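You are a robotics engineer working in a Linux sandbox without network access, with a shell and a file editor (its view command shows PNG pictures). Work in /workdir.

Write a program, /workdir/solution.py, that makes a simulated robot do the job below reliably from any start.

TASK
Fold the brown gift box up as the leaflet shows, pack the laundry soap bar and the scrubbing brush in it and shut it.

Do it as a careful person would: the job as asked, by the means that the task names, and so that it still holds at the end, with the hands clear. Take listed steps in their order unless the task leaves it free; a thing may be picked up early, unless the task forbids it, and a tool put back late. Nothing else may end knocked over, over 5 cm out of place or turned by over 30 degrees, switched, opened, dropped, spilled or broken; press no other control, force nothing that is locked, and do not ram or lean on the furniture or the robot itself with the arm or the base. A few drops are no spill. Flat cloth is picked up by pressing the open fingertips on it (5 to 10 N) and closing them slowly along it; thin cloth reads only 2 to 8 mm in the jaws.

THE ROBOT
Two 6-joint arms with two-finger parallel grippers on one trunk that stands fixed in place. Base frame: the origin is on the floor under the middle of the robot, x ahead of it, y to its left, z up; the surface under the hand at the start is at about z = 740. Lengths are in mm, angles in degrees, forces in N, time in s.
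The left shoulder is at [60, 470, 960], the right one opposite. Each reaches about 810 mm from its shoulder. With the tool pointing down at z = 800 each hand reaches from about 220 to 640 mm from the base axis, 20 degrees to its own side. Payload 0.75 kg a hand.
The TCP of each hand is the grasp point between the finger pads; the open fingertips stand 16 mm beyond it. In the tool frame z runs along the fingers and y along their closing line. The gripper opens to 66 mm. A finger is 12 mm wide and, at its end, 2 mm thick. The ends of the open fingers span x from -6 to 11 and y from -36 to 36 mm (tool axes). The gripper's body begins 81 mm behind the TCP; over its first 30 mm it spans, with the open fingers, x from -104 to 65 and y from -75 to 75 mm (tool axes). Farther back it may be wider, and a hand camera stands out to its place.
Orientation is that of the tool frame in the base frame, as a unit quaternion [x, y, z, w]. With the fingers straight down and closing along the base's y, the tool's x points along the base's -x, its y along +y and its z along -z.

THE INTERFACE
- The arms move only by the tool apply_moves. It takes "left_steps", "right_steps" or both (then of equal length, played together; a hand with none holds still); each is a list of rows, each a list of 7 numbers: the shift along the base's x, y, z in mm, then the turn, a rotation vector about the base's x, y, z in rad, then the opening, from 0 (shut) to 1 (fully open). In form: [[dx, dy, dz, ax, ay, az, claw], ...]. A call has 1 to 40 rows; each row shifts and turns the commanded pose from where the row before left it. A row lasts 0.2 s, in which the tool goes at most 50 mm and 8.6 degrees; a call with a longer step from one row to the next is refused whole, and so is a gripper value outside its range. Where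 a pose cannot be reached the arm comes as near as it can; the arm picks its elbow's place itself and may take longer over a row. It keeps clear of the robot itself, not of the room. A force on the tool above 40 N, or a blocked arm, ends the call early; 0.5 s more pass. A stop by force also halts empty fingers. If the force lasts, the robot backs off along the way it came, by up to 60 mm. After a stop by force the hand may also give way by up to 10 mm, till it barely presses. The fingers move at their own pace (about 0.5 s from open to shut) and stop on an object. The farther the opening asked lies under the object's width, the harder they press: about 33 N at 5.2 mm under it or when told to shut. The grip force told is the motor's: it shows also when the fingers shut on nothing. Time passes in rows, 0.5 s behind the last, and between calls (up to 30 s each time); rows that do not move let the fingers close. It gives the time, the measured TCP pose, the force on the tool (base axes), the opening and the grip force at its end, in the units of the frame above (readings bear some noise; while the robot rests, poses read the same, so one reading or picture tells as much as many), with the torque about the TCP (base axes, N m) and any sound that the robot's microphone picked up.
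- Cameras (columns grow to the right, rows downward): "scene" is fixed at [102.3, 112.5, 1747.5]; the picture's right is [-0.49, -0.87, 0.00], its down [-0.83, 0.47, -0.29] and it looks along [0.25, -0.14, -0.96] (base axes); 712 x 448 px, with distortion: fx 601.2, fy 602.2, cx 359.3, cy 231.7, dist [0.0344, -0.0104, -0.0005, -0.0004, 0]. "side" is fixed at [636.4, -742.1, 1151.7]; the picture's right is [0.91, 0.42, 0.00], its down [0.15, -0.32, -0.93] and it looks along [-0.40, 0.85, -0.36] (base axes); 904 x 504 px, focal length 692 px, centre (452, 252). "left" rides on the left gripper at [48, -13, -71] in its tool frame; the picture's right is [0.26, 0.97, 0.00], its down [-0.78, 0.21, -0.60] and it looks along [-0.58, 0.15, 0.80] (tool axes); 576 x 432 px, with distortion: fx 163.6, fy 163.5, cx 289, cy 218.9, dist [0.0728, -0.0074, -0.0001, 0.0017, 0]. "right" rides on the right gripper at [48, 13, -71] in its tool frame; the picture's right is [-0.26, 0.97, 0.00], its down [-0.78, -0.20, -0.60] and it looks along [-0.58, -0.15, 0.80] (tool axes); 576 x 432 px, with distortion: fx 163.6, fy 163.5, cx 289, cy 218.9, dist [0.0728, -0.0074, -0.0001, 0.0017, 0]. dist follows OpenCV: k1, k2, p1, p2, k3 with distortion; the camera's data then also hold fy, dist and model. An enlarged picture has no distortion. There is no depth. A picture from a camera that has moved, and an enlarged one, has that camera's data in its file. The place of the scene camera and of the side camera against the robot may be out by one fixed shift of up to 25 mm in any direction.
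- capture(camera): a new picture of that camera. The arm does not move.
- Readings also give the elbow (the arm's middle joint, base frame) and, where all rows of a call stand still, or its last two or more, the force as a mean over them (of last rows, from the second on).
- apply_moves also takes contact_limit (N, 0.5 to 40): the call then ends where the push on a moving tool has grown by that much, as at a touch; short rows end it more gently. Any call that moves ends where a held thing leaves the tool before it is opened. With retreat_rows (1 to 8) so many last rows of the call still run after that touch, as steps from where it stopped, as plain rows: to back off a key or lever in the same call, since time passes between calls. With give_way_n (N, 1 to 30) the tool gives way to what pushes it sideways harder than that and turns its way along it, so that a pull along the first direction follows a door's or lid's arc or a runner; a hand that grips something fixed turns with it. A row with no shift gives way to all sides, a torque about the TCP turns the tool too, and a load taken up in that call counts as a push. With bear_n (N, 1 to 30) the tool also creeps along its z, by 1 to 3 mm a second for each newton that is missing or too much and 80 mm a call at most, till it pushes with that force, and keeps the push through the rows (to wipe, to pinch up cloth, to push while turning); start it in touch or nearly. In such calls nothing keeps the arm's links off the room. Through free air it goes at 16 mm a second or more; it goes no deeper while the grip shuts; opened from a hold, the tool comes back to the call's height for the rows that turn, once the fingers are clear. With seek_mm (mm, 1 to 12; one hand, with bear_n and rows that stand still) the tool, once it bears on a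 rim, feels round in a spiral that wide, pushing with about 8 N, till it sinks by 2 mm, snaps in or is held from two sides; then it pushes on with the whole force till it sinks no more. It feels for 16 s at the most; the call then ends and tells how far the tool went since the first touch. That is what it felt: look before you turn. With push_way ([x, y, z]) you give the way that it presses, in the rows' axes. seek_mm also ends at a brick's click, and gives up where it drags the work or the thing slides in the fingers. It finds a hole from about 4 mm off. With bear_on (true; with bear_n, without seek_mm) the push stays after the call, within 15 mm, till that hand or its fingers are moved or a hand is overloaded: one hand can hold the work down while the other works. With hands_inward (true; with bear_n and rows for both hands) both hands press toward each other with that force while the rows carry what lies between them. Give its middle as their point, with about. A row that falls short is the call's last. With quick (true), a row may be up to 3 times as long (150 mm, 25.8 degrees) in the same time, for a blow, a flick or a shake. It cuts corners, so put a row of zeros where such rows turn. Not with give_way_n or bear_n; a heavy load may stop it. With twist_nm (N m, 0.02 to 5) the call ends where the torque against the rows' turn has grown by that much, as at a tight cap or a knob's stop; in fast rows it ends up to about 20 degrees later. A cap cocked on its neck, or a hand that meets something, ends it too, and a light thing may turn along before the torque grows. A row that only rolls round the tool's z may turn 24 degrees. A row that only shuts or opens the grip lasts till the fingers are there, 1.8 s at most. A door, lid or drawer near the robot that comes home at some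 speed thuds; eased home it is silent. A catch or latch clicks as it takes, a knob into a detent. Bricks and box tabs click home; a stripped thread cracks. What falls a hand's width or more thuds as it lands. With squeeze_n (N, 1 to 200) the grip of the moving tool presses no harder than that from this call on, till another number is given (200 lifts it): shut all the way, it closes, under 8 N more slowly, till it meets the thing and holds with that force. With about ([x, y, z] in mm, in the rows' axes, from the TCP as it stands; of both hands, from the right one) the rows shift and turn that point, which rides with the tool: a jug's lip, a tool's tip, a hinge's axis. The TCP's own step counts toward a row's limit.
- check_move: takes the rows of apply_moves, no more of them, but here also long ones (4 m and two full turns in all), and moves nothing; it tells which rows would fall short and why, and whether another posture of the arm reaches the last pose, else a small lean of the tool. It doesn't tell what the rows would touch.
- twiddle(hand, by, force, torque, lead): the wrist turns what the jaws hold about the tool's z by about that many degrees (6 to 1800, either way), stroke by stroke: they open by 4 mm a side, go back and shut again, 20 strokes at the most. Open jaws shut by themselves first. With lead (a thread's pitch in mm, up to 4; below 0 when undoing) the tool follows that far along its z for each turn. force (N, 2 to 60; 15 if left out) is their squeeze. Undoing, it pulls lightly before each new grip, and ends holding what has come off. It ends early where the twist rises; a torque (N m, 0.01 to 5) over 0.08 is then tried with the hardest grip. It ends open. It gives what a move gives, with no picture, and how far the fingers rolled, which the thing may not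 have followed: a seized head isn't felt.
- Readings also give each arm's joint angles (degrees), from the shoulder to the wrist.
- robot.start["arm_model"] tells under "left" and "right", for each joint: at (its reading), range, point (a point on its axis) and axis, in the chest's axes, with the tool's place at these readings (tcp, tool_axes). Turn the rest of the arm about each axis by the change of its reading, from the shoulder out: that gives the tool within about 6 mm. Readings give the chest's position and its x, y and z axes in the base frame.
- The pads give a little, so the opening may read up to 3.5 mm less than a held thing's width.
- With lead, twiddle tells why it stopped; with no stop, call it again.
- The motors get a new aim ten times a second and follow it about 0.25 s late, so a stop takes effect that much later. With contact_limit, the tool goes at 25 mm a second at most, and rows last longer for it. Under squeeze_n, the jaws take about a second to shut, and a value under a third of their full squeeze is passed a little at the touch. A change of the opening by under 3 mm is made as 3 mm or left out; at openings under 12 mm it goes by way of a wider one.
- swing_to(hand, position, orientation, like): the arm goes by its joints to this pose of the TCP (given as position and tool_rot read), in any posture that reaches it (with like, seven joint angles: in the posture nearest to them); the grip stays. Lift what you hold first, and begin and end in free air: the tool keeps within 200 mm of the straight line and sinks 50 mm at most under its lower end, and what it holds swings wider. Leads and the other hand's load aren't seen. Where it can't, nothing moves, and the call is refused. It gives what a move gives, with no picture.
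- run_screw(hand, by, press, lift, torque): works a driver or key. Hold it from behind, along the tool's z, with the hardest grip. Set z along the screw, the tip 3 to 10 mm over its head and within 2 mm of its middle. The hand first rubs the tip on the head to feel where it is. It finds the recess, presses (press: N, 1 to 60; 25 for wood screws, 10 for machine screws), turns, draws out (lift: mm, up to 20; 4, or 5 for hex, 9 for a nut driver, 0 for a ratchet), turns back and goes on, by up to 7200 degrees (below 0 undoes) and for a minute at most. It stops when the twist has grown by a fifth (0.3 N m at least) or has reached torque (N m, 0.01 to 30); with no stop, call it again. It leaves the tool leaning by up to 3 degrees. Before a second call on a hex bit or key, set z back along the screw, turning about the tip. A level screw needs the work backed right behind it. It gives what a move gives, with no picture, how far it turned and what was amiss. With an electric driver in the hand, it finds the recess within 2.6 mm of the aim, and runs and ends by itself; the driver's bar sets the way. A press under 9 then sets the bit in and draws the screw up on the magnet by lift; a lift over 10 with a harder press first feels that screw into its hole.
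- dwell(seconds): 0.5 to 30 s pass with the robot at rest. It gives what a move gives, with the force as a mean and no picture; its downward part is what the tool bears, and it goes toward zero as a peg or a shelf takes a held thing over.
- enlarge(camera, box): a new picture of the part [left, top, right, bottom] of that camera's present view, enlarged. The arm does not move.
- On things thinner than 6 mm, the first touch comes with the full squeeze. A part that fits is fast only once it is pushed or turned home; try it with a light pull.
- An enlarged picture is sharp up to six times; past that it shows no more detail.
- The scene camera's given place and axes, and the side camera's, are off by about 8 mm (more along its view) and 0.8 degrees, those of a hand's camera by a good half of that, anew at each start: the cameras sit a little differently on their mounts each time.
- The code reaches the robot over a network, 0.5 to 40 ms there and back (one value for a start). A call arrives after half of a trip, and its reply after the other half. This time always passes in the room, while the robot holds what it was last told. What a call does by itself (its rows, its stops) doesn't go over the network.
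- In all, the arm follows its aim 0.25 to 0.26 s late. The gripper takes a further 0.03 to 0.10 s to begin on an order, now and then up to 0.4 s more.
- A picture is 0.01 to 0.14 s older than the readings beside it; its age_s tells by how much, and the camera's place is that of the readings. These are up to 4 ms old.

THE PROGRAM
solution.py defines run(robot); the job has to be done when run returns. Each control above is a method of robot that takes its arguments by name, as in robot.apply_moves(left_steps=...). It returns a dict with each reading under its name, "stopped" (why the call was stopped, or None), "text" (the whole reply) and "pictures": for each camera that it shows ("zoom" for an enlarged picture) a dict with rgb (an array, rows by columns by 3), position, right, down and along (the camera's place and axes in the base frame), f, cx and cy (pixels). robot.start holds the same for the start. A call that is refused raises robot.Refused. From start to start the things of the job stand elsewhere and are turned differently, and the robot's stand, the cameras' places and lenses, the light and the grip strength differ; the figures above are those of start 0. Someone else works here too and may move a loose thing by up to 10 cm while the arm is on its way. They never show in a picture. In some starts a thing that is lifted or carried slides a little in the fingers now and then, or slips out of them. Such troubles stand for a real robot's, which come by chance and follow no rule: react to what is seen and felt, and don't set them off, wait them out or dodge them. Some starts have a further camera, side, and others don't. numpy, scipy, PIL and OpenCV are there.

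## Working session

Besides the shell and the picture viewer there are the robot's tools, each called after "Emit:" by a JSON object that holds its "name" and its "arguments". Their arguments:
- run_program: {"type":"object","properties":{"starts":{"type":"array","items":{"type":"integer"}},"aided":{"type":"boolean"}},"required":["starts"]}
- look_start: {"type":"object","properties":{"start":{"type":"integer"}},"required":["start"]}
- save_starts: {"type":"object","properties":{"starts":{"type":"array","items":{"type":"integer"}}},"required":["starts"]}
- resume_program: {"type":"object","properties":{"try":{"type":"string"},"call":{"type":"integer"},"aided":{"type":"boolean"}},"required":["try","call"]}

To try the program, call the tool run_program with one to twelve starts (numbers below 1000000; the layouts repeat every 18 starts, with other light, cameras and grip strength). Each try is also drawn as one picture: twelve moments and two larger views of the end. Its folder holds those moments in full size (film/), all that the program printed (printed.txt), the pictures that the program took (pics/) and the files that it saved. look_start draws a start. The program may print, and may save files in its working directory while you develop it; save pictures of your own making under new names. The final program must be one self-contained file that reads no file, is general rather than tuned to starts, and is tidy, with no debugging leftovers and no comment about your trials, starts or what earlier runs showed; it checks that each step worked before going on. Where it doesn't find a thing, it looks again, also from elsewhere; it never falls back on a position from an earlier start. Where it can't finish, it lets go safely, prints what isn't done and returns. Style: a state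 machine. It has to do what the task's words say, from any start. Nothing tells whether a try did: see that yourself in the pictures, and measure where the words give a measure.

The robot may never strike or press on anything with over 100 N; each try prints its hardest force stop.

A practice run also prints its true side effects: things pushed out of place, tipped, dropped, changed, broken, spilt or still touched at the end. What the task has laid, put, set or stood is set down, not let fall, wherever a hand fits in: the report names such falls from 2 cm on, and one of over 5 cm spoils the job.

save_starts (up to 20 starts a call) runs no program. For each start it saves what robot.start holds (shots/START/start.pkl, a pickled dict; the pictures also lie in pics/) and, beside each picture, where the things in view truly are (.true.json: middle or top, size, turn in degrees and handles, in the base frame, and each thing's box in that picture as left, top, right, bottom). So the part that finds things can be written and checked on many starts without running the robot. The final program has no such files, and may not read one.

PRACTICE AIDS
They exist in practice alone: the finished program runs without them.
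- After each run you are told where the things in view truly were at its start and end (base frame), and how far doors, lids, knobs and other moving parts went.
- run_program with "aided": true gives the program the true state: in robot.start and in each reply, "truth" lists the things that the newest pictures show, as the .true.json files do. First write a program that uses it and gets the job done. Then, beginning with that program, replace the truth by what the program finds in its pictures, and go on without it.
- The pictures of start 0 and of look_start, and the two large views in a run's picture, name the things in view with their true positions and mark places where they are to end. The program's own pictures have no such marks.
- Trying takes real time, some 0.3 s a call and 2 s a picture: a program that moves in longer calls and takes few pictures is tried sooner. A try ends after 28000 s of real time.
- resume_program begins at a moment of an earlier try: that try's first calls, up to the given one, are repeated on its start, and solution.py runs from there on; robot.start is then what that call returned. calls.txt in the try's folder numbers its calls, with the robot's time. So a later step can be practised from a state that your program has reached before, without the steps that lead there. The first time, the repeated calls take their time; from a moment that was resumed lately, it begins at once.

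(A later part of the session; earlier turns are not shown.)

Emit:
{"name": "run_program", "arguments": {"starts": [192,193,194,195,196,197,198,199,200,201,202,207]}}

```text
start 192: the program ran to its end; ended at 1151 s after 781 calls; force stops 1, the hardest at 52 N; side effects: none; picture: runs/101_start192/film.png
truly, at the start (base frame, mm): brown gift box middle [440.0, 101.0, 741.0], turned -1.0 degrees; laundry soap bar middle [421.0, -251.0, 754.0], turned -123.0 degrees; brown gift box inside top [440.0, 103.0, 743.0], turned -1.0 degrees; scrubbing brush middle [598.0, -252.0, 755.0], turned 65.0 degrees; brown gift box left side middle [320.0, 104.0, 741.0], turned to 0.0 degrees (shut 90.0, open 0.0); brown gift box left back ear middle [323.0, 206.0, 741.0], turned to 0.0 degrees (shut 90.0, open 0.0); brown gift box left front ear middle [318.0, 1.0, 741.0], turned to -0.0 degrees (shut 90.0, open 0.0); brown gift box back wall middle [443.0, 207.0, 741.0], turned to -0.0 degrees (shut 90.0, open 0.0); brown gift box front wall middle [438.0, -4.0, 741.0], turned to -0.0 degrees (shut 90.0, open 0.0); brown gift box left lid wing middle [336.0, 312.0, 741.0], turned to 0.0 degrees (shut 90.0, open 0.0); brown gift box wall top middle [437.0, -36.0, 741.0], turned to -0.0 degrees (shut 90.0, open 0.0); brown gift box lid middle [445.0, 306.0, 741.0], turned to 0.0 degrees (shut 90.0, open 0.0); brown gift box inner wall middle [437.0, -67.0, 741.0], turned to -0.0 degrees (shut 90.0, open 0.0); brown gift box right side middle [560.0, 99.0, 741.0], turned to -0.0 degrees (shut 90.0, open 0.0); brown gift box right back ear middle [562.0, 201.0, 741.0], turned to 0.0 degrees (shut 90.0, open 0.0); brown gift box right front ear middle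 [558.0, -4.0, 741.0], turned to -0.0 degrees (shut 90.0, open 0.0)
truly, at the end (base frame, mm): brown gift box middle [385.0, -3.0, 741.0], turned -40.0 degrees; laundry soap bar middle [414.0, -22.0, 757.0], turned -130.0 degrees; brown gift box inside top [386.0, -1.0, 743.0], turned -40.0 degrees; scrubbing brush middle [367.0, 29.0, 758.0], turned 50.0 degrees; brown gift box wall top middle [337.0, -59.0, 798.0], turned to 92.9 degrees (shut 90.0, open 0.0); brown gift box left lid wing middle [322.0, 56.0, 773.0], turned to 91.7 degrees (shut 90.0, open 0.0); brown gift box left side middle [315.0, 56.0, 770.0], turned to 90.1 degrees (shut 90.0, open 0.0); brown gift box left back ear middle [385.0, 93.0, 770.0], turned to 89.5 degrees (shut 90.0, open 0.0); brown gift box front wall middle [335.0, -61.0, 770.0], turned to 89.5 degrees (shut 90.0, open 0.0); brown gift box inner wall middle [340.0, -56.0, 770.0], turned to 86.4 degrees (shut 90.0, open 0.0); brown gift box right front ear middle [385.0, -99.0, 770.0], turned to 89.6 degrees (shut 90.0, open 0.0); brown gift box lid flap middle [343.0, -53.0, 768.0], turned to 85.1 degrees (shut 90.0, open 0.0); brown gift box left front ear middle [290.0, -19.0, 770.0], turned to 89.6 degrees (shut 90.0, open 0.0); brown gift box lid middle [389.0, 3.0, 795.0], turned to 94.7 degrees (shut 90.0, open 0.0); brown gift box back wall middle [435.0, 57.0, 770.0], turned to 87.9 degrees (shut 90.0, open 0.0); brown gift box right lid wing middle [453.0, -54.0, 773.0], turned to 94.5 degrees (shut 90.0, open 0.0)
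truly, parts that move: brown gift box left side turns from 90 (shut) to 0 (open) degrees: 0 at the start, 0 to 161 on the way, 90.1 at the end; brown gift box left back ear turns from 90 (shut) to 0 (open) degrees: 0 at the start, -76.9 to 172 on the way, 89.5 at the end; brown gift box left front ear turns from 90 (shut) to 0 (open) degrees: -0 at the start, -77.6 to 172 on the way, 89.6 at the end; brown gift box back wall turns from 90 (shut) to 0 (open) degrees: -0 at the start, -1.6 to 90.4 on the way, 87.9 at the end; brown gift box front wall turns from 90 (shut) to 0 (open) degrees: -0 at the start, -0.1 to 90.6 on the way, 89.5 at the end; brown gift box left lid wing turns from 90 (shut) to 0 (open) degrees: 0 at the start, 0 to 172 on the way, 91.7 at the end; brown gift box wall top turns from 90 (shut) to 0 (open) degrees: -0 at the start, -0 to 97.1 on the way, 92.9 at the end; brown gift box lid turns from 90 (shut) to 0 (open) degrees: 0 at the start, -3 to 94.7 on the way, 94.7 at the end
The box is folded, packed and shut.

start 193: the program ran to its end; ended at 1148 s after 802 calls; force stops 1, the hardest at 40 N; side effects: none; picture: runs/101_start193/film.png
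truly, at the start (base frame, mm): brown gift box middle [284.0, 198.0, 741.0], turned -167.0 degrees; laundry soap bar middle [520.0, -171.0, 754.0], turned -135.0 degrees; brown gift box inside top [284.0, 196.0, 743.0], turned -167.0 degrees; scrubbing brush middle [571.0, 114.0, 755.0], turned 113.0 degrees; brown gift box lid middle [330.0, -2.0, 741.0], turned to -0.0 degrees (shut 90.0, open 0.0); brown gift box lid flap middle [351.0, -95.0, 741.0], turned to 0.0 degrees (shut 90.0, open 0.0); brown gift box left lid wing middle [436.0, 19.0, 741.0], turned to 0.0 degrees (shut 90.0, open 0.0); brown gift box back wall middle [307.0, 95.0, 741.0], turned to -0.0 degrees (shut 90.0, open 0.0); brown gift box right lid wing middle [225.0, -30.0, 741.0], turned to 0.0 degrees (shut 90.0, open 0.0); brown gift box left back ear middle [424.0, 125.0, 741.0], turned to 0.0 degrees (shut 90.0, open 0.0); brown gift box right back ear middle [190.0, 71.0, 741.0], turned to 0.0 degrees (shut 90.0, open 0.0); brown gift box left side middle [401.0, 225.0, 741.0], turned to -0.0 degrees (shut 90.0, open 0.0); brown gift box left front ear middle [377.0, 325.0, 741.0], turned to -0.0 degrees (shut 90.0, open 0.0); brown gift box front wall middle [260.0, 300.0, 741.0], turned to -0.0 degrees (shut 90.0, open 0.0); brown gift box wall top middle [253.0, 332.0, 741.0], turned to -0.0 degrees (shut 90.0, open 0.0); brown gift box inner wall middle [246.0, 362.0, 741.0], turned to -0.0 degrees (shut 90.0, open 0.0)
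truly, at the end (base frame, mm): brown gift box middle [368.0, 37.0, 741.0], turned -12.0 degrees; laundry soap bar middle [406.0, 38.0, 757.0], turned -102.0 degrees; brown gift box inside top [369.0, 38.0, 743.0], turned -12.0 degrees; scrubbing brush middle [341.0, 49.0, 758.0], turned 83.0 degrees; brown gift box left back ear middle [322.0, 121.0, 770.0], turned to 89.5 degrees (shut 90.0, open 0.0); brown gift box wall top middle [354.0, -36.0, 799.0], turned to 89.6 degrees (shut 90.0, open 0.0); brown gift box left lid wing middle [285.0, 58.0, 773.0], turned to 91.2 degrees (shut 90.0, open 0.0); brown gift box left front ear middle [293.0, -23.0, 770.0], turned to 89.6 degrees (shut 90.0, open 0.0); brown gift box left side middle [279.0, 55.0, 770.0], turned to 89.7 degrees (shut 90.0, open 0.0); brown gift box front wall middle [353.0, -39.0, 770.0], turned to 89.5 degrees (shut 90.0, open 0.0); brown gift box back wall middle [384.0, 112.0, 770.0], turned to 88.1 degrees (shut 90.0, open 0.0); brown gift box inner wall middle [354.0, -32.0, 770.0], turned to 89.7 degrees (shut 90.0, open 0.0); brown gift box lid middle [370.0, 43.0, 795.0], turned to 94.6 degrees (shut 90.0, open 0.0); brown gift box lid flap middle [355.0, -27.0, 768.0], turned to 85.2 degrees (shut 90.0, open 0.0); brown gift box right front ear middle [415.0, -48.0, 770.0], turned to 89.6 degrees (shut 90.0, open 0.0); brown gift box right back ear middle [444.0, 96.0, 770.0], turned to 89.7 degrees (shut 90.0, open 0.0)
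truly, parts that move: brown gift box lid turns from 90 (shut) to 0 (open) degrees: -0 at the start, -1.9 to 94.6 on the way, 94.6 at the end; brown gift box lid flap turns from 90 (shut) to 0 (open) degrees: 0 at the start, 0 to 115.1 on the way, 85.2 at the end; brown gift box left lid wing turns from 90 (shut) to 0 (open) degrees: 0 at the start, 0 to 172 on the way, 91.2 at the end; brown gift box back wall turns from 90 (shut) to 0 (open) degrees: -0 at the start, -1.7 to 90.4 on the way, 88.1 at the end; brown gift box right lid wing turns from 90 (shut) to 0 (open) degrees: 0 at the start, 0 to 172 on the way, 94.5 at the end; brown gift box left back ear turns from 90 (shut) to 0 (open) degrees: 0 at the start, -29.9 to 172 on the way, 89.5 at the end; brown gift box right back ear turns from 90 (shut) to 0 (open) degrees: 0 at the start, -78.2 to 170.3 on the way, 89.7 at the end; brown gift box left side turns from 90 (shut) to 0 (open) degrees: -0 at the start, -0 to 149.6 on the way, 89.7 at the end
The box is folded, packed and shut.

start 194: the program ran to its end; ended at 1243 s after 894 calls; force stops 0; side effects: none; picture: runs/101_start194/film.png
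truly, at the start (base frame, mm): brown gift box middle [313.0, 175.0, 741.0], turned 18.0 degrees; laundry soap bar middle [611.0, -104.0, 754.0], turned 79.0 degrees; brown gift box inside top [313.0, 177.0, 743.0], turned 18.0 degrees; scrubbing brush middle [538.0, 77.0, 755.0], turned 39.0 degrees; brown gift box right back ear middle [396.0, 310.0, 741.0], turned to 0.0 degrees (shut 90.0, open 0.0); brown gift box back wall middle [281.0, 275.0, 741.0], turned to -0.0 degrees (shut 90.0, open 0.0); brown gift box right lid wing middle [352.0, 407.0, 741.0], turned to 0.0 degrees (shut 90.0, open 0.0); brown gift box lid middle [250.0, 371.0, 741.0], turned to 0.0 degrees (shut 90.0, open 0.0); brown gift box right side middle [428.0, 212.0, 741.0], turned to -0.0 degrees (shut 90.0, open 0.0); leaflet middle [460.0, 537.0, 873.0], turned -45.0 degrees; brown gift box lid flap middle [220.0, 461.0, 741.0], turned to 0.0 degrees (shut 90.0, open 0.0); brown gift box left back ear middle [167.0, 236.0, 741.0], turned to 0.0 degrees (shut 90.0, open 0.0); brown gift box left lid wing middle [145.0, 340.0, 741.0], turned to 0.0 degrees (shut 90.0, open 0.0); brown gift box right front ear middle [459.0, 115.0, 741.0], turned to -0.0 degrees (shut 90.0, open 0.0); brown gift box left side middle [199.0, 138.0, 741.0], turned to 0.0 degrees (shut 90.0, open 0.0); brown gift box front wall middle [346.0, 75.0, 741.0], turned to -0.0 degrees (shut 90.0, open 0.0)
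truly, at the end (base frame, mm): brown gift box middle [381.0, 34.0, 741.0], turned -150.0 degrees; laundry soap bar middle [362.0, 10.0, 757.0], turned 121.0 degrees; brown gift box inside top [382.0, 32.0, 743.0], turned -150.0 degrees; scrubbing brush middle [414.0, 49.0, 758.0], turned -60.0 degrees; brown gift box wall top middle [344.0, 97.0, 798.0], turned to 93.4 degrees (shut 90.0, open 0.0); brown gift box right lid wing middle [309.0, -14.0, 773.0], turned to 91.7 degrees (shut 90.0, open 0.0); brown gift box right back ear middle [364.0, -61.0, 770.0], turned to 89.5 degrees (shut 90.0, open 0.0); brown gift box right side middle [302.0, -13.0, 770.0], turned to 89.9 degrees (shut 90.0, open 0.0); brown gift box front wall middle [342.0, 100.0, 770.0], turned to 89.5 degrees (shut 90.0, open 0.0); brown gift box inner wall middle [346.0, 94.0, 770.0], turned to 85.9 degrees (shut 90.0, open 0.0); brown gift box right front ear middle [290.0, 66.0, 770.0], turned to 89.6 degrees (shut 90.0, open 0.0); brown gift box lid flap middle [348.0, 90.0, 768.0], turned to 85.1 degrees (shut 90.0, open 0.0); brown gift box left front ear middle [397.0, 128.0, 769.0], turned to 89.6 degrees (shut 90.0, open 0.0); brown gift box lid middle [384.0, 28.0, 795.0], turned to 94.7 degrees (shut 90.0, open 0.0); brown gift box back wall middle [420.0, -33.0, 770.0], turned to 87.9 degrees (shut 90.0, open 0.0); brown gift box left lid wing middle [456.0, 73.0, 773.0], turned to 95.3 degrees (shut 90.0, open 0.0)
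truly, parts that move: brown gift box right back ear turns from 90 (shut) to 0 (open) degrees: 0 at the start, -29.2 to 172 on the way, 89.5 at the end; brown gift box back wall turns from 90 (shut) to 0 (open) degrees: -0 at the start, -1.3 to 90.5 on the way, 87.9 at the end; brown gift box right lid wing turns from 90 (shut) to 0 (open) degrees: 0 at the start, 0 to 172 on the way, 91.7 at the end; brown gift box lid turns from 90 (shut) to 0 (open) degrees: 0 at the start, -0.4 to 94.7 on the way, 94.7 at the end; brown gift box right side turns from 90 (shut) to 0 (open) degrees: -0 at the start, -0 to 149.5 on the way, 89.9 at the end; brown gift box lid flap turns from 90 (shut) to 0 (open) degrees: 0 at the start, 0 to 118.1 on the way, 85.1 at the end; brown gift box left back ear turns from 90 (shut) to 0 (open) degrees: 0 at the start, -70.7 to 172 on the way, 91.4 at the end; brown gift box left lid wing turns from 90 (shut) to 0 (open) degrees: 0 at the start, 0 to 172 on the way, 95.3 at the end
The box is folded, packed and shut.

start 195: the program ran to its end; ended at 1008 s after 686 calls; force stops 0; side effects: none; picture: runs/101_start195/film.png
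truly, at the start (base frame, mm): brown gift box middle [398.0, 59.0, 741.0], turned 38.0 degrees; laundry soap bar middle [357.0, -330.0, 754.0], turned 12.0 degrees; brown gift box inside top [397.0, 60.0, 743.0], turned 38.0 degrees; scrubbing brush middle [336.0, -225.0, 755.0], turned 8.0 degrees; brown gift box left front ear middle [367.0, -96.0, 741.0], turned to -0.0 degrees (shut 90.0, open 0.0); brown gift box back wall middle [333.0, 141.0, 741.0], turned to -0.0 degrees (shut 90.0, open 0.0); brown gift box inner wall middle [502.0, -74.0, 741.0], turned to -0.0 degrees (shut 90.0, open 0.0); brown gift box left side middle [303.0, -16.0, 741.0], turned to 0.0 degrees (shut 90.0, open 0.0); brown gift box left back ear middle [240.0, 65.0, 741.0], turned to 0.0 degrees (shut 90.0, open 0.0); brown gift box wall top middle [483.0, -49.0, 741.0], turned to -0.0 degrees (shut 90.0, open 0.0); brown gift box front wall middle [463.0, -24.0, 741.0], turned to -0.0 degrees (shut 90.0, open 0.0); brown gift box right side middle [493.0, 133.0, 741.0], turned to -0.0 degrees (shut 90.0, open 0.0); brown gift box right back ear middle [429.0, 213.0, 741.0], turned to 0.0 degrees (shut 90.0, open 0.0); brown gift box lid middle [271.0, 220.0, 741.0], turned to -0.0 degrees (shut 90.0, open 0.0); brown gift box left lid wing middle [184.0, 156.0, 741.0], turned to 0.0 degrees (shut 90.0, open 0.0); brown gift box right front ear middle [556.0, 52.0, 741.0], turned to -0.0 degrees (shut 90.0, open 0.0)
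truly, at the end (base frame, mm): brown gift box middle [379.0, -4.0, 741.0], turned -29.0 degrees; laundry soap bar middle [410.0, -16.0, 757.0], turned 63.0 degrees; brown gift box inside top [380.0, -2.0, 743.0], turned -29.0 degrees; scrubbing brush middle [350.0, 20.0, 758.0], turned 59.0 degrees; brown gift box wall top middle [343.0, -68.0, 798.0], turned to 91.2 degrees (shut 90.0, open 0.0); brown gift box left lid wing middle [306.0, 43.0, 773.0], turned to 92.0 degrees (shut 90.0, open 0.0); brown gift box left back ear middle [362.0, 91.0, 769.0], turned to 89.5 degrees (shut 90.0, open 0.0); brown gift box left side middle [300.0, 41.0, 770.0], turned to 91.0 degrees (shut 90.0, open 0.0); brown gift box front wall middle [342.0, -71.0, 770.0], turned to 89.5 degrees (shut 90.0, open 0.0); brown gift box inner wall middle [345.0, -64.0, 770.0], turned to 88.1 degrees (shut 90.0, open 0.0); brown gift box left front ear middle [290.0, -38.0, 770.0], turned to 89.6 degrees (shut 90.0, open 0.0); brown gift box lid flap middle [348.0, -60.0, 768.0], turned to 85.1 degrees (shut 90.0, open 0.0); brown gift box right front ear middle [398.0, -98.0, 770.0], turned to 89.6 degrees (shut 90.0, open 0.0); brown gift box lid middle [383.0, 3.0, 795.0], turned to 94.7 degrees (shut 90.0, open 0.0); brown gift box back wall middle [417.0, 64.0, 770.0], turned to 88.0 degrees (shut 90.0, open 0.0); brown gift box right lid wing middle [456.0, -41.0, 773.0], turned to 94.8 degrees (shut 90.0, open 0.0)
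truly, parts that move: brown gift box left front ear turns from 90 (shut) to 0 (open) degrees: -0 at the start, -77.7 to 172 on the way, 89.6 at the end; brown gift box back wall turns from 90 (shut) to 0 (open) degrees: -0 at the start, -1.4 to 90.5 on the way, 88 at the end; brown gift box inner wall turns from 90 (shut) to 0 (open) degrees: -0 at the start, -0 to 109.5 on the way, 88.1 at the end; brown gift box left side turns from 90 (shut) to 0 (open) degrees: 0 at the start, 0 to 161.2 on the way, 91 at the end; brown gift box left back ear turns from 90 (shut) to 0 (open) degrees: 0 at the start, -77.7 to 172 on the way, 89.5 at the end; brown gift box wall top turns from 90 (shut) to 0 (open) degrees: -0 at the start, -0.4 to 97.3 on the way, 91.2 at the end; brown gift box front wall turns from 90 (shut) to 0 (open) degrees: -0 at the start, -0.1 to 90.6 on the way, 89.5 at the end; brown gift box right side turns from 90 (shut) to 0 (open) degrees: -0 at the start, -0 to 160.6 on the way, 89.7 at the end
The box is folded, packed and shut.

start 196: the program ran to its end; ended at 1144 s after 792 calls; force stops 0; side effects: none; picture: runs/101_start196/film.png
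truly, at the start (base frame, mm): brown gift box middle [358.0, 32.0, 741.0], turned 2.0 degrees; laundry soap bar middle [393.0, -266.0, 754.0], turned 144.0 degrees; brown gift box inside top [358.0, 34.0, 743.0], turned 2.0 degrees; scrubbing brush middle [552.0, -363.0, 755.0], turned 79.0 degrees; brown gift box front wall middle [360.0, -73.0, 741.0], turned to -0.0 degrees (shut 90.0, open 0.0); brown gift box back wall middle [355.0, 137.0, 741.0], turned to -0.0 degrees (shut 90.0, open 0.0); brown gift box left side middle [237.0, 29.0, 741.0], turned to -0.0 degrees (shut 90.0, open 0.0); brown gift box right side middle [478.0, 35.0, 741.0], turned to -0.0 degrees (shut 90.0, open 0.0); brown gift box wall top middle [361.0, -105.0, 741.0], turned to -0.0 degrees (shut 90.0, open 0.0); brown gift box left front ear middle [240.0, -74.0, 741.0], turned to -0.0 degrees (shut 90.0, open 0.0); brown gift box right front ear middle [480.0, -67.0, 741.0], turned to -0.0 degrees (shut 90.0, open 0.0); brown gift box inner wall middle [362.0, -136.0, 741.0], turned to -0.0 degrees (shut 90.0, open 0.0); brown gift box left back ear middle [235.0, 132.0, 741.0], turned to 0.0 degrees (shut 90.0, open 0.0); brown gift box right back ear middle [475.0, 138.0, 741.0], turned to 0.0 degrees (shut 90.0, open 0.0); brown gift box lid middle [352.0, 237.0, 741.0], turned to 0.0 degrees (shut 90.0, open 0.0); brown gift box left lid wing middle [243.0, 238.0, 741.0], turned to 0.0 degrees (shut 90.0, open 0.0)
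truly, at the end (base frame, mm): brown gift box middle [376.0, -115.0, 741.0], turned -17.0 degrees; laundry soap bar middle [410.0, -118.0, 757.0], turned 73.0 degrees; brown gift box inside top [377.0, -113.0, 743.0], turned -17.0 degrees; scrubbing brush middle [349.0, -96.0, 758.0], turned -107.0 degrees; brown gift box left back ear middle [339.0, -26.0, 770.0], turned to 89.6 degrees (shut 90.0, open 0.0); brown gift box wall top middle [354.0, -185.0, 798.0], turned to 90.6 degrees (shut 90.0, open 0.0); brown gift box left lid wing middle [295.0, -84.0, 773.0], turned to 90.6 degrees (shut 90.0, open 0.0); brown gift box left side middle [289.0, -87.0, 770.0], turned to 90.1 degrees (shut 90.0, open 0.0); brown gift box left front ear middle [295.0, -166.0, 770.0], turned to 89.6 degrees (shut 90.0, open 0.0); brown gift box back wall middle [399.0, -41.0, 770.0], turned to 87.9 degrees (shut 90.0, open 0.0); brown gift box lid middle [378.0, -108.0, 795.0], turned to 94.7 degrees (shut 90.0, open 0.0); brown gift box front wall middle [353.0, -188.0, 770.0], turned to 89.5 degrees (shut 90.0, open 0.0); brown gift box inner wall middle [355.0, -181.0, 770.0], turned to 88.7 degrees (shut 90.0, open 0.0); brown gift box lid flap middle [357.0, -177.0, 768.0], turned to 85.1 degrees (shut 90.0, open 0.0); brown gift box right front ear middle [413.0, -204.0, 770.0], turned to 89.6 degrees (shut 90.0, open 0.0); brown gift box right back ear middle [457.0, -64.0, 770.0], turned to 90.0 degrees (shut 90.0, open 0.0)
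truly, parts that move: brown gift box front wall turns from 90 (shut) to 0 (open) degrees: -0 at the start, -0.1 to 90.6 on the way, 89.5 at the end; brown gift box back wall turns from 90 (shut) to 0 (open) degrees: -0 at the start, -1.5 to 90.5 on the way, 87.9 at the end; brown gift box left side turns from 90 (shut) to 0 (open) degrees: -0 at the start, -0 to 161.2 on the way, 90.1 at the end; brown gift box right side turns from 90 (shut) to 0 (open) degrees: -0 at the start, -0 to 159.2 on the way, 89.7 at the end; brown gift box wall top turns from 90 (shut) to 0 (open) degrees: -0 at the start, -1.2 to 97.4 on the way, 90.6 at the end; brown gift box left front ear turns from 90 (shut) to 0 (open) degrees: -0 at the start, -78.1 to 172 on the way, 89.6 at the end; brown gift box right front ear turns from 90 (shut) to 0 (open) degrees: -0 at the start, -71.8 to 172 on the way, 89.6 at the end; brown gift box inner wall turns from 90 (shut) to 0 (open) degrees: -0 at the start, -0 to 110.6 on the way, 88.7 at the end
The box is folded, packed and shut.

start 197: the program ran to its end; ended at 1230 s after 850 calls; force stops 0; side effects: none; picture: runs/101_start197/film.png
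truly, at the start (base frame, mm): brown gift box middle [349.0, 199.0, 741.0], turned 74.0 degrees; laundry soap bar middle [448.0, -23.0, 754.0], turned -142.0 degrees; brown gift box inside top [348.0, 199.0, 743.0], turned 74.0 degrees; scrubbing brush middle [604.0, -97.0, 755.0], turned -167.0 degrees; brown gift box right side middle [383.0, 314.0, 741.0], turned to -0.0 degrees (shut 90.0, open 0.0); brown gift box right front ear middle [481.0, 285.0, 741.0], turned to -0.0 degrees (shut 90.0, open 0.0); brown gift box right back ear middle [284.0, 342.0, 741.0], turned to 0.0 degrees (shut 90.0, open 0.0); brown gift box front wall middle [451.0, 169.0, 741.0], turned to -0.0 degrees (shut 90.0, open 0.0); leaflet middle [496.0, 563.0, 873.0], turned -43.0 degrees; brown gift box wall top middle [481.0, 161.0, 741.0], turned to -0.0 degrees (shut 90.0, open 0.0); brown gift box inner wall middle [511.0, 152.0, 741.0], turned to -0.0 degrees (shut 90.0, open 0.0); brown gift box back wall middle [248.0, 228.0, 741.0], turned to -0.0 degrees (shut 90.0, open 0.0); brown gift box right lid wing middle [179.0, 361.0, 741.0], turned to 0.0 degrees (shut 90.0, open 0.0); brown gift box left side middle [316.0, 83.0, 741.0], turned to 0.0 degrees (shut 90.0, open 0.0); brown gift box left front ear middle [415.0, 55.0, 741.0], turned to -0.0 degrees (shut 90.0, open 0.0); brown gift box lid middle [152.0, 256.0, 741.0], turned to -0.0 degrees (shut 90.0, open 0.0)
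truly, at the end (base frame, mm): brown gift box middle [438.0, 33.0, 741.0], turned -21.0 degrees; laundry soap bar middle [478.0, 24.0, 757.0], turned -108.0 degrees; scrubbing brush middle [415.0, 56.0, 758.0], turned -111.0 degrees; brown gift box wall top middle [412.0, -36.0, 799.0], turned to 89.0 degrees (shut 90.0, open 0.0); brown gift box left back ear middle [405.0, 123.0, 770.0], turned to 89.5 degrees (shut 90.0, open 0.0); brown gift box left lid wing middle [359.0, 67.0, 773.0], turned to 91.8 degrees (shut 90.0, open 0.0); brown gift box left side middle [352.0, 65.0, 770.0], turned to 89.9 degrees (shut 90.0, open 0.0); brown gift box left front ear middle [354.0, -14.0, 770.0], turned to 89.6 degrees (shut 90.0, open 0.0); brown gift box front wall middle [411.0, -39.0, 770.0], turned to 89.5 degrees (shut 90.0, open 0.0); brown gift box inner wall middle [413.0, -33.0, 771.0], turned to 90.3 degrees (shut 90.0, open 0.0); brown gift box lid flap middle [415.0, -28.0, 768.0], turned to 85.1 degrees (shut 90.0, open 0.0); brown gift box lid middle [440.0, 39.0, 795.0], turned to 94.7 degrees (shut 90.0, open 0.0); brown gift box back wall middle [465.0, 105.0, 770.0], turned to 87.9 degrees (shut 90.0, open 0.0); brown gift box right front ear middle [470.0, -58.0, 770.0], turned to 89.6 degrees (shut 90.0, open 0.0); brown gift box right back ear middle [522.0, 80.0, 770.0], turned to 89.5 degrees (shut 90.0, open 0.0); brown gift box right lid wing middle [520.0, 7.0, 773.0], turned to 92.9 degrees (shut 90.0, open 0.0)
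truly, parts that move: brown gift box right side turns from 90 (shut) to 0 (open) degrees: -0 at the start, -0 to 161.1 on the way, 90.3 at the end; brown gift box right front ear turns from 90 (shut) to 0 (open) degrees: -0 at the start, -77.8 to 172 on the way, 89.6 at the end; brown gift box right back ear turns from 90 (shut) to 0 (open) degrees: 0 at the start, -77.7 to 172 on the way, 89.5 at the end; brown gift box front wall turns from 90 (shut) to 0 (open) degrees: -0 at the start, -0.1 to 90.5 on the way, 89.5 at the end; brown gift box wall top turns from 90 (shut) to 0 (open) degrees: -0 at the start, -0.1 to 98.1 on the way, 89 at the end; brown gift box inner wall turns from 90 (shut) to 0 (open) degrees: -0 at the start, -0 to 111 on the way, 90.3 at the end; brown gift box back wall turns from 90 (shut) to 0 (open) degrees: -0 at the start, -1.4 to 90.5 on the way, 87.9 at the end; brown gift box right lid wing turns from 90 (shut) to 0 (open) degrees: 0 at the start, 0 to 172 on the way, 92.9 at the end
The box is folded, packed and shut.

start 198: the program ran to its end; ended at 1086 s after 758 calls; force stops 0; side effects: none; picture: runs/101_start198/film.png
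truly, at the start (base frame, mm): brown gift box middle [335.0, 76.0, 741.0], turned -25.0 degrees; laundry soap bar middle [299.0, -271.0, 754.0], turned 88.0 degrees; brown gift box inside top [335.0, 78.0, 743.0], turned -25.0 degrees; scrubbing brush middle [428.0, -247.0, 755.0], turned -18.0 degrees; brown gift box right front ear middle [399.0, -68.0, 741.0], turned to -0.0 degrees (shut 90.0, open 0.0); brown gift box inner wall middle [263.0, -76.0, 741.0], turned to -0.0 degrees (shut 90.0, open 0.0); brown gift box wall top middle [276.0, -48.0, 741.0], turned to -0.0 degrees (shut 90.0, open 0.0); brown gift box front wall middle [290.0, -19.0, 741.0], turned to -0.0 degrees (shut 90.0, open 0.0); brown gift box back wall middle [380.0, 172.0, 741.0], turned to -0.0 degrees (shut 90.0, open 0.0); brown gift box right side middle [443.0, 25.0, 741.0], turned to -0.0 degrees (shut 90.0, open 0.0); brown gift box left side middle [226.0, 128.0, 741.0], turned to -0.0 degrees (shut 90.0, open 0.0); brown gift box right back ear middle [487.0, 118.0, 741.0], turned to 0.0 degrees (shut 90.0, open 0.0); brown gift box left back ear middle [270.0, 220.0, 741.0], turned to 0.0 degrees (shut 90.0, open 0.0); brown gift box left front ear middle [182.0, 35.0, 741.0], turned to -0.0 degrees (shut 90.0, open 0.0); brown gift box lid middle [422.0, 262.0, 741.0], turned to 0.0 degrees (shut 90.0, open 0.0); brown gift box right lid wing middle [522.0, 219.0, 741.0], turned to 0.0 degrees (shut 90.0, open 0.0)
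truly, at the end (base frame, mm): brown gift box middle [324.0, -24.0, 741.0], turned -27.0 degrees; laundry soap bar middle [360.0, -30.0, 757.0], turned -119.0 degrees; brown gift box inside top [325.0, -23.0, 743.0], turned -27.0 degrees; scrubbing brush middle [297.0, 3.0, 758.0], turned 62.0 degrees; brown gift box wall top middle [291.0, -90.0, 799.0], turned to 89.6 degrees (shut 90.0, open 0.0); brown gift box left back ear middle [303.0, 69.0, 769.0], turned to 89.5 degrees (shut 90.0, open 0.0); brown gift box left lid wing middle [250.0, 19.0, 773.0], turned to 92.3 degrees (shut 90.0, open 0.0); brown gift box left side middle [243.0, 17.0, 770.0], turned to 91.3 degrees (shut 90.0, open 0.0); brown gift box front wall middle [290.0, -93.0, 770.0], turned to 89.5 degrees (shut 90.0, open 0.0); brown gift box inner wall middle [293.0, -86.0, 770.0], turned to 89.7 degrees (shut 90.0, open 0.0); brown gift box left front ear middle [236.0, -62.0, 769.0], turned to 89.6 degrees (shut 90.0, open 0.0); brown gift box lid flap middle [295.0, -82.0, 768.0], turned to 85.1 degrees (shut 90.0, open 0.0); brown gift box right front ear middle [347.0, -118.0, 770.0], turned to 89.6 degrees (shut 90.0, open 0.0); brown gift box lid middle [328.0, -18.0, 795.0], turned to 94.7 degrees (shut 90.0, open 0.0); brown gift box back wall middle [359.0, 45.0, 770.0], turned to 87.9 degrees (shut 90.0, open 0.0); brown gift box right back ear middle [413.0, 13.0, 770.0], turned to 89.6 degrees (shut 90.0, open 0.0)
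truly, parts that move: brown gift box right front ear turns from 90 (shut) to 0 (open) degrees: -0 at the start, -67.8 to 172 on the way, 89.6 at the end; brown gift box inner wall turns from 90 (shut) to 0 (open) degrees: -0 at the start, -0 to 110.6 on the way, 89.7 at the end; brown gift box wall top turns from 90 (shut) to 0 (open) degrees: -0 at the start, -0.6 to 90.8 on the way, 89.6 at the end; brown gift box front wall turns from 90 (shut) to 0 (open) degrees: -0 at the start, -0.2 to 90.6 on the way, 89.5 at the end; brown gift box back wall turns from 90 (shut) to 0 (open) degrees: -0 at the start, -1.4 to 90.5 on the way, 87.9 at the end; brown gift box right side turns from 90 (shut) to 0 (open) degrees: -0 at the start, -0 to 159.8 on the way, 89.7 at the end; brown gift box left side turns from 90 (shut) to 0 (open) degrees: -0 at the start, -0 to 159.4 on the way, 91.3 at the end; brown gift box right back ear turns from 90 (shut) to 0 (open) degrees: 0 at the start, -73.2 to 172 on the way, 89.6 at the end
The box is folded, packed and shut.

start 199: the program ran to its end; ended at 1213 s after 840 calls; force stops 0; side effects: none; picture: runs/101_start199/film.png
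truly, at the start (base frame, mm): brown gift box middle [353.0, 105.0, 741.0], turned 32.0 degrees; laundry soap bar middle [486.0, -139.0, 754.0], turned 98.0 degrees; brown gift box inside top [352.0, 107.0, 743.0], turned 32.0 degrees; scrubbing brush middle [595.0, -108.0, 755.0], turned -58.0 degrees; brown gift box left front ear middle [305.0, -45.0, 741.0], turned to -0.0 degrees (shut 90.0, open 0.0); brown gift box inner wall middle [442.0, -38.0, 741.0], turned to -0.0 degrees (shut 90.0, open 0.0); brown gift box wall top middle [425.0, -11.0, 741.0], turned to -0.0 degrees (shut 90.0, open 0.0); brown gift box back wall middle [297.0, 195.0, 741.0], turned to -0.0 degrees (shut 90.0, open 0.0); brown gift box front wall middle [408.0, 16.0, 741.0], turned to -0.0 degrees (shut 90.0, open 0.0); brown gift box left side middle [251.0, 42.0, 741.0], turned to -0.0 degrees (shut 90.0, open 0.0); brown gift box left back ear middle [196.0, 129.0, 741.0], turned to 0.0 degrees (shut 90.0, open 0.0); brown gift box right back ear middle [400.0, 256.0, 741.0], turned to 0.0 degrees (shut 90.0, open 0.0); brown gift box lid middle [244.0, 280.0, 741.0], turned to 0.0 degrees (shut 90.0, open 0.0); brown gift box right side middle [455.0, 169.0, 741.0], turned to -0.0 degrees (shut 90.0, open 0.0); brown gift box left lid wing middle [150.0, 225.0, 741.0], turned to 0.0 degrees (shut 90.0, open 0.0); brown gift box right lid wing middle [334.0, 340.0, 741.0], turned to 0.0 degrees (shut 90.0, open 0.0)
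truly, at the end (base frame, mm): brown gift box middle [392.0, 43.0, 741.0], turned -23.0 degrees; laundry soap bar middle [425.0, 35.0, 757.0], turned 70.0 degrees; brown gift box inside top [393.0, 45.0, 743.0], turned -23.0 degrees; scrubbing brush middle [361.0, 59.0, 758.0], turned -112.0 degrees; brown gift box wall top middle [364.0, -24.0, 798.0], turned to 92.7 degrees (shut 90.0, open 0.0); brown gift box left back ear middle [363.0, 135.0, 770.0], turned to 89.5 degrees (shut 90.0, open 0.0); brown gift box left lid wing middle [315.0, 80.0, 773.0], turned to 94.8 degrees (shut 90.0, open 0.0); brown gift box left side middle [308.0, 78.0, 770.0], turned to 90.5 degrees (shut 90.0, open 0.0); brown gift box front wall middle [362.0, -28.0, 770.0], turned to 89.5 degrees (shut 90.0, open 0.0); brown gift box left front ear middle [307.0, -1.0, 770.0], turned to 89.6 degrees (shut 90.0, open 0.0); brown gift box inner wall middle [365.0, -21.0, 770.0], turned to 86.5 degrees (shut 90.0, open 0.0); brown gift box lid flap middle [367.0, -17.0, 768.0], turned to 85.1 degrees (shut 90.0, open 0.0); brown gift box lid middle [395.0, 50.0, 795.0], turned to 94.7 degrees (shut 90.0, open 0.0); brown gift box right front ear middle [421.0, -48.0, 770.0], turned to 89.6 degrees (shut 90.0, open 0.0); brown gift box back wall middle [422.0, 115.0, 770.0], turned to 87.9 degrees (shut 90.0, open 0.0); brown gift box right back ear middle [477.0, 87.0, 770.0], turned to 89.5 degrees (shut 90.0, open 0.0)
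truly, parts that move: brown gift box left front ear turns from 90 (shut) to 0 (open) degrees: -0 at the start, -75.3 to 172 on the way, 89.6 at the end; brown gift box inner wall turns from 90 (shut) to 0 (open) degrees: -0 at the start, -0 to 110.6 on the way, 86.5 at the end; brown gift box wall top turns from 90 (shut) to 0 (open) degrees: -0 at the start, -0.1 to 98.2 on the way, 92.7 at the end; brown gift box back wall turns from 90 (shut) to 0 (open) degrees: -0 at the start, -1.7 to 90.4 on the way, 87.9 at the end; brown gift box front wall turns from 90 (shut) to 0 (open) degrees: -0 at the start, -0.1 to 90.6 on the way, 89.5 at the end; brown gift box left side turns from 90 (shut) to 0 (open) degrees: -0 at the start, -0 to 161 on the way, 90.5 at the end; brown gift box left back ear turns from 90 (shut) to 0 (open) degrees: 0 at the start, -77.7 to 172 on the way, 89.5 at the end; brown gift box right back ear turns from 90 (shut) to 0 (open) degrees: 0 at the start, -78.5 to 172 on the way, 89.5 at the end
The box is folded, packed and shut.

start 200: the program ran to its end; ended at 1314 s after 942 calls; force stops 0; side effects: none; picture: runs/101_start200/film.png
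truly, at the start (base frame, mm): brown gift box middle [441.0, 229.0, 741.0], turned 59.0 degrees; laundry soap bar middle [592.0, -75.0, 754.0], turned 164.0 degrees; brown gift box inside top [439.0, 230.0, 743.0], turned 59.0 degrees; scrubbing brush middle [432.0, -23.0, 755.0], turned -107.0 degrees; brown gift box left front ear middle [467.0, 74.0, 741.0], turned to -0.0 degrees (shut 90.0, open 0.0); brown gift box left side middle [379.0, 126.0, 741.0], turned to 0.0 degrees (shut 90.0, open 0.0); leaflet middle [576.0, 490.0, 873.0], turned -43.0 degrees; brown gift box right back ear middle [414.0, 385.0, 741.0], turned to 0.0 degrees (shut 90.0, open 0.0); brown gift box right side middle [503.0, 332.0, 741.0], turned to -0.0 degrees (shut 90.0, open 0.0); brown gift box back wall middle [350.0, 283.0, 741.0], turned to -0.0 degrees (shut 90.0, open 0.0); brown gift box right lid wing middle [318.0, 430.0, 741.0], turned to 0.0 degrees (shut 90.0, open 0.0); brown gift box left back ear middle [291.0, 179.0, 741.0], turned to 0.0 degrees (shut 90.0, open 0.0); brown gift box lid middle [265.0, 335.0, 741.0], turned to 0.0 degrees (shut 90.0, open 0.0); brown gift box right front ear middle [590.0, 280.0, 741.0], turned to -0.0 degrees (shut 90.0, open 0.0); brown gift box front wall middle [531.0, 175.0, 741.0], turned to -0.0 degrees (shut 90.0, open 0.0); brown gift box wall top middle [558.0, 159.0, 741.0], turned to -0.0 degrees (shut 90.0, open 0.0)
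truly, at the end (base frame, mm): brown gift box middle [395.0, 62.0, 741.0], turned 180.0 degrees; laundry soap bar middle [363.0, 64.0, 757.0], turned -92.0 degrees; brown gift box inside top [395.0, 61.0, 743.0], turned 180.0 degrees; scrubbing brush middle [437.0, 60.0, 758.0], turned -85.0 degrees; brown gift box right back ear middle [333.0, -11.0, 770.0], turned to 89.5 degrees (shut 90.0, open 0.0); brown gift box wall top middle [395.0, 136.0, 798.0], turned to 92.2 degrees (shut 90.0, open 0.0); brown gift box right front ear middle [334.0, 136.0, 770.0], turned to 89.6 degrees (shut 90.0, open 0.0); brown gift box back wall middle [395.0, -15.0, 770.0], turned to 87.9 degrees (shut 90.0, open 0.0); brown gift box right lid wing middle [309.0, 58.0, 773.0], turned to 93.2 degrees (shut 90.0, open 0.0); brown gift box lid middle [395.0, 55.0, 795.0], turned to 94.7 degrees (shut 90.0, open 0.0); brown gift box right side middle [304.0, 63.0, 770.0], turned to 90.4 degrees (shut 90.0, open 0.0); brown gift box front wall middle [395.0, 139.0, 770.0], turned to 89.5 degrees (shut 90.0, open 0.0); brown gift box inner wall middle [395.0, 132.0, 770.0], turned to 87.1 degrees (shut 90.0, open 0.0); brown gift box lid flap middle [395.0, 128.0, 768.0], turned to 85.1 degrees (shut 90.0, open 0.0); brown gift box left back ear middle [457.0, -11.0, 770.0], turned to 89.5 degrees (shut 90.0, open 0.0); brown gift box left front ear middle [457.0, 136.0, 770.0], turned to 89.6 degrees (shut 90.0, open 0.0)
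truly, parts that move: brown gift box left front ear turns from 90 (shut) to 0 (open) degrees: -0 at the start, -76.8 to 172 on the way, 89.6 at the end; brown gift box left side turns from 90 (shut) to 0 (open) degrees: 0 at the start, 0 to 161.1 on the way, 90.6 at the end; brown gift box right back ear turns from 90 (shut) to 0 (open) degrees: 0 at the start, -78.7 to 172 on the way, 89.5 at the end; brown gift box right side turns from 90 (shut) to 0 (open) degrees: -0 at the start, -0 to 161.3 on the way, 90.4 at the end; brown gift box back wall turns from 90 (shut) to 0 (open) degrees: -0 at the start, -1.3 to 90.5 on the way, 87.9 at the end; brown gift box right lid wing turns from 90 (shut) to 0 (open) degrees: 0 at the start, 0 to 172 on the way, 93.2 at the end; brown gift box left back ear turns from 90 (shut) to 0 (open) degrees: 0 at the start, -77.9 to 172 on the way, 89.5 at the end; brown gift box lid turns from 90 (shut) to 0 (open) degrees: 0 at the start, -1 to 94.7 on the way, 94.7 at the end
The box is folded, packed and shut.

start 201: the program ran to its end; ended at 1172 s after 789 calls; force stops 2, the hardest at 51 N; side effects: none; picture: runs/101_start201/film.png
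truly, at the start (base frame, mm): brown gift box middle [429.0, 33.0, 741.0], turned -4.0 degrees; laundry soap bar middle [600.0, -265.0, 754.0], turned 159.0 degrees; brown gift box inside top [429.0, 34.0, 743.0], turned -4.0 degrees; scrubbing brush middle [469.0, -245.0, 755.0], turned -35.0 degrees; brown gift box left side middle [309.0, 41.0, 741.0], turned to 0.0 degrees (shut 90.0, open 0.0); brown gift box inner wall middle [418.0, -135.0, 741.0], turned to -0.0 degrees (shut 90.0, open 0.0); brown gift box left back ear middle [315.0, 143.0, 741.0], turned to 0.0 degrees (shut 90.0, open 0.0); brown gift box wall top middle [420.0, -104.0, 741.0], turned to -0.0 degrees (shut 90.0, open 0.0); brown gift box left front ear middle [302.0, -62.0, 741.0], turned to -0.0 degrees (shut 90.0, open 0.0); brown gift box front wall middle [422.0, -72.0, 741.0], turned to -0.0 degrees (shut 90.0, open 0.0); brown gift box back wall middle [435.0, 138.0, 741.0], turned to -0.0 degrees (shut 90.0, open 0.0); brown gift box left lid wing middle [334.0, 248.0, 741.0], turned to 0.0 degrees (shut 90.0, open 0.0); brown gift box lid middle [442.0, 238.0, 741.0], turned to 0.0 degrees (shut 90.0, open 0.0); brown gift box right front ear middle [542.0, -77.0, 741.0], turned to -0.0 degrees (shut 90.0, open 0.0); brown gift box right side middle [548.0, 25.0, 741.0], turned to -0.0 degrees (shut 90.0, open 0.0); brown gift box right back ear middle [555.0, 127.0, 741.0], turned to 0.0 degrees (shut 90.0, open 0.0)
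truly, at the end (base frame, mm): brown gift box middle [400.0, 7.0, 741.0], turned -40.0 degrees; laundry soap bar middle [433.0, -3.0, 757.0], turned -129.0 degrees; brown gift box inside top [401.0, 8.0, 743.0], turned -40.0 degrees; scrubbing brush middle [384.0, 47.0, 758.0], turned -128.0 degrees; brown gift box wall top middle [353.0, -49.0, 799.0], turned to 87.9 degrees (shut 90.0, open 0.0); brown gift box left lid wing middle [338.0, 65.0, 773.0], turned to 96.0 degrees (shut 90.0, open 0.0); brown gift box left side middle [330.0, 66.0, 770.0], turned to 89.7 degrees (shut 90.0, open 0.0); brown gift box front wall middle [351.0, -52.0, 770.0], turned to 89.5 degrees (shut 90.0, open 0.0); brown gift box inner wall middle [356.0, -46.0, 771.0], turned to 91.3 degrees (shut 90.0, open 0.0); brown gift box left back ear middle [399.0, 103.0, 770.0], turned to 89.6 degrees (shut 90.0, open 0.0); brown gift box right front ear middle [401.0, -89.0, 770.0], turned to 89.6 degrees (shut 90.0, open 0.0); brown gift box lid flap middle [359.0, -43.0, 768.0], turned to 85.1 degrees (shut 90.0, open 0.0); brown gift box left front ear middle [305.0, -10.0, 770.0], turned to 89.6 degrees (shut 90.0, open 0.0); brown gift box lid middle [405.0, 13.0, 795.0], turned to 94.7 degrees (shut 90.0, open 0.0); brown gift box back wall middle [450.0, 67.0, 770.0], turned to 88.0 degrees (shut 90.0, open 0.0); brown gift box right lid wing middle [468.0, -43.0, 773.0], turned to 96.0 degrees (shut 90.0, open 0.0)
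truly, parts that move: brown gift box left side turns from 90 (shut) to 0 (open) degrees: 0 at the start, 0 to 159.3 on the way, 89.7 at the end; brown gift box inner wall turns from 90 (shut) to 0 (open) degrees: -0 at the start, -0 to 109.9 on the way, 91.3 at the end; brown gift box left back ear turns from 90 (shut) to 0 (open) degrees: 0 at the start, -70.6 to 172 on the way, 89.6 at the end; brown gift box wall top turns from 90 (shut) to 0 (open) degrees: -0 at the start, -0.6 to 97.3 on the way, 87.9 at the end; brown gift box left front ear turns from 90 (shut) to 0 (open) degrees: -0 at the start, -70.6 to 172 on the way, 89.6 at the end; brown gift box front wall turns from 90 (shut) to 0 (open) degrees: -0 at the start, -0.3 to 90.5 on the way, 89.5 at the end; brown gift box back wall turns from 90 (shut) to 0 (open) degrees: -0 at the start, -1.4 to 90.4 on the way, 88 at the end; brown gift box left lid wing turns from 90 (shut) to 0 (open) degrees: 0 at the start, 0 to 172 on the way, 96 at the end
The box is folded, packed and shut.

start 202: the program ran to its end; ended at 1186 s after 825 calls; force stops 0; side effects: none; picture: runs/101_start202/film.png
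truly, at the start (base frame, mm): brown gift box middle [490.0, 21.0, 741.0], turned 4.0 degrees; laundry soap bar middle [438.0, -277.0, 754.0], turned -160.0 degrees; brown gift box inside top [490.0, 23.0, 743.0], turned 4.0 degrees; scrubbing brush middle [594.0, -252.0, 755.0], turned 152.0 degrees; brown gift box left back ear middle [363.0, 115.0, 741.0], turned to 0.0 degrees (shut 90.0, open 0.0); brown gift box left side middle [370.0, 13.0, 741.0], turned to 0.0 degrees (shut 90.0, open 0.0); brown gift box left lid wing middle [367.0, 222.0, 741.0], turned to 0.0 degrees (shut 90.0, open 0.0); brown gift box back wall middle [483.0, 126.0, 741.0], turned to -0.0 degrees (shut 90.0, open 0.0); brown gift box left front ear middle [378.0, -90.0, 741.0], turned to -0.0 degrees (shut 90.0, open 0.0); brown gift box lid middle [476.0, 226.0, 741.0], turned to 0.0 degrees (shut 90.0, open 0.0); brown gift box front wall middle [498.0, -84.0, 741.0], turned to -0.0 degrees (shut 90.0, open 0.0); brown gift box wall top middle [500.0, -116.0, 741.0], turned to -0.0 degrees (shut 90.0, open 0.0); brown gift box right back ear middle [603.0, 132.0, 741.0], turned to 0.0 degrees (shut 90.0, open 0.0); brown gift box lid flap middle [469.0, 321.0, 741.0], turned to 0.0 degrees (shut 90.0, open 0.0); brown gift box right side middle [610.0, 29.0, 741.0], turned to -0.0 degrees (shut 90.0, open 0.0); brown gift box inner wall middle [502.0, -147.0, 741.0], turned to -0.0 degrees (shut 90.0, open 0.0)
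truly, at the end (base frame, mm): brown gift box middle [443.0, 14.0, 741.0], turned -29.0 degrees; laundry soap bar middle [475.0, 1.0, 757.0], turned -119.0 degrees; brown gift box inside top [444.0, 16.0, 743.0], turned -29.0 degrees; scrubbing brush middle [416.0, 36.0, 758.0], turned -119.0 degrees; brown gift box wall top middle [408.0, -50.0, 798.0], turned to 91.5 degrees (shut 90.0, open 0.0); brown gift box left lid wing middle [369.0, 60.0, 773.0], turned to 91.1 degrees (shut 90.0, open 0.0); brown gift box left side middle [363.0, 58.0, 770.0], turned to 91.3 degrees (shut 90.0, open 0.0); brown gift box left back ear middle [424.0, 108.0, 769.0], turned to 89.5 degrees (shut 90.0, open 0.0); brown gift box front wall middle [406.0, -53.0, 770.0], turned to 89.5 degrees (shut 90.0, open 0.0); brown gift box left front ear middle [354.0, -20.0, 769.0], turned to 89.6 degrees (shut 90.0, open 0.0); brown gift box inner wall middle [410.0, -47.0, 770.0], turned to 87.8 degrees (shut 90.0, open 0.0); brown gift box lid flap middle [412.0, -43.0, 768.0], turned to 85.1 degrees (shut 90.0, open 0.0); brown gift box right front ear middle [462.0, -79.0, 769.0], turned to 89.6 degrees (shut 90.0, open 0.0); brown gift box lid middle [446.0, 21.0, 795.0], turned to 94.7 degrees (shut 90.0, open 0.0); brown gift box back wall middle [480.0, 83.0, 770.0], turned to 87.9 degrees (shut 90.0, open 0.0); brown gift box right lid wing middle [520.0, -23.0, 773.0], turned to 93.8 degrees (shut 90.0, open 0.0)
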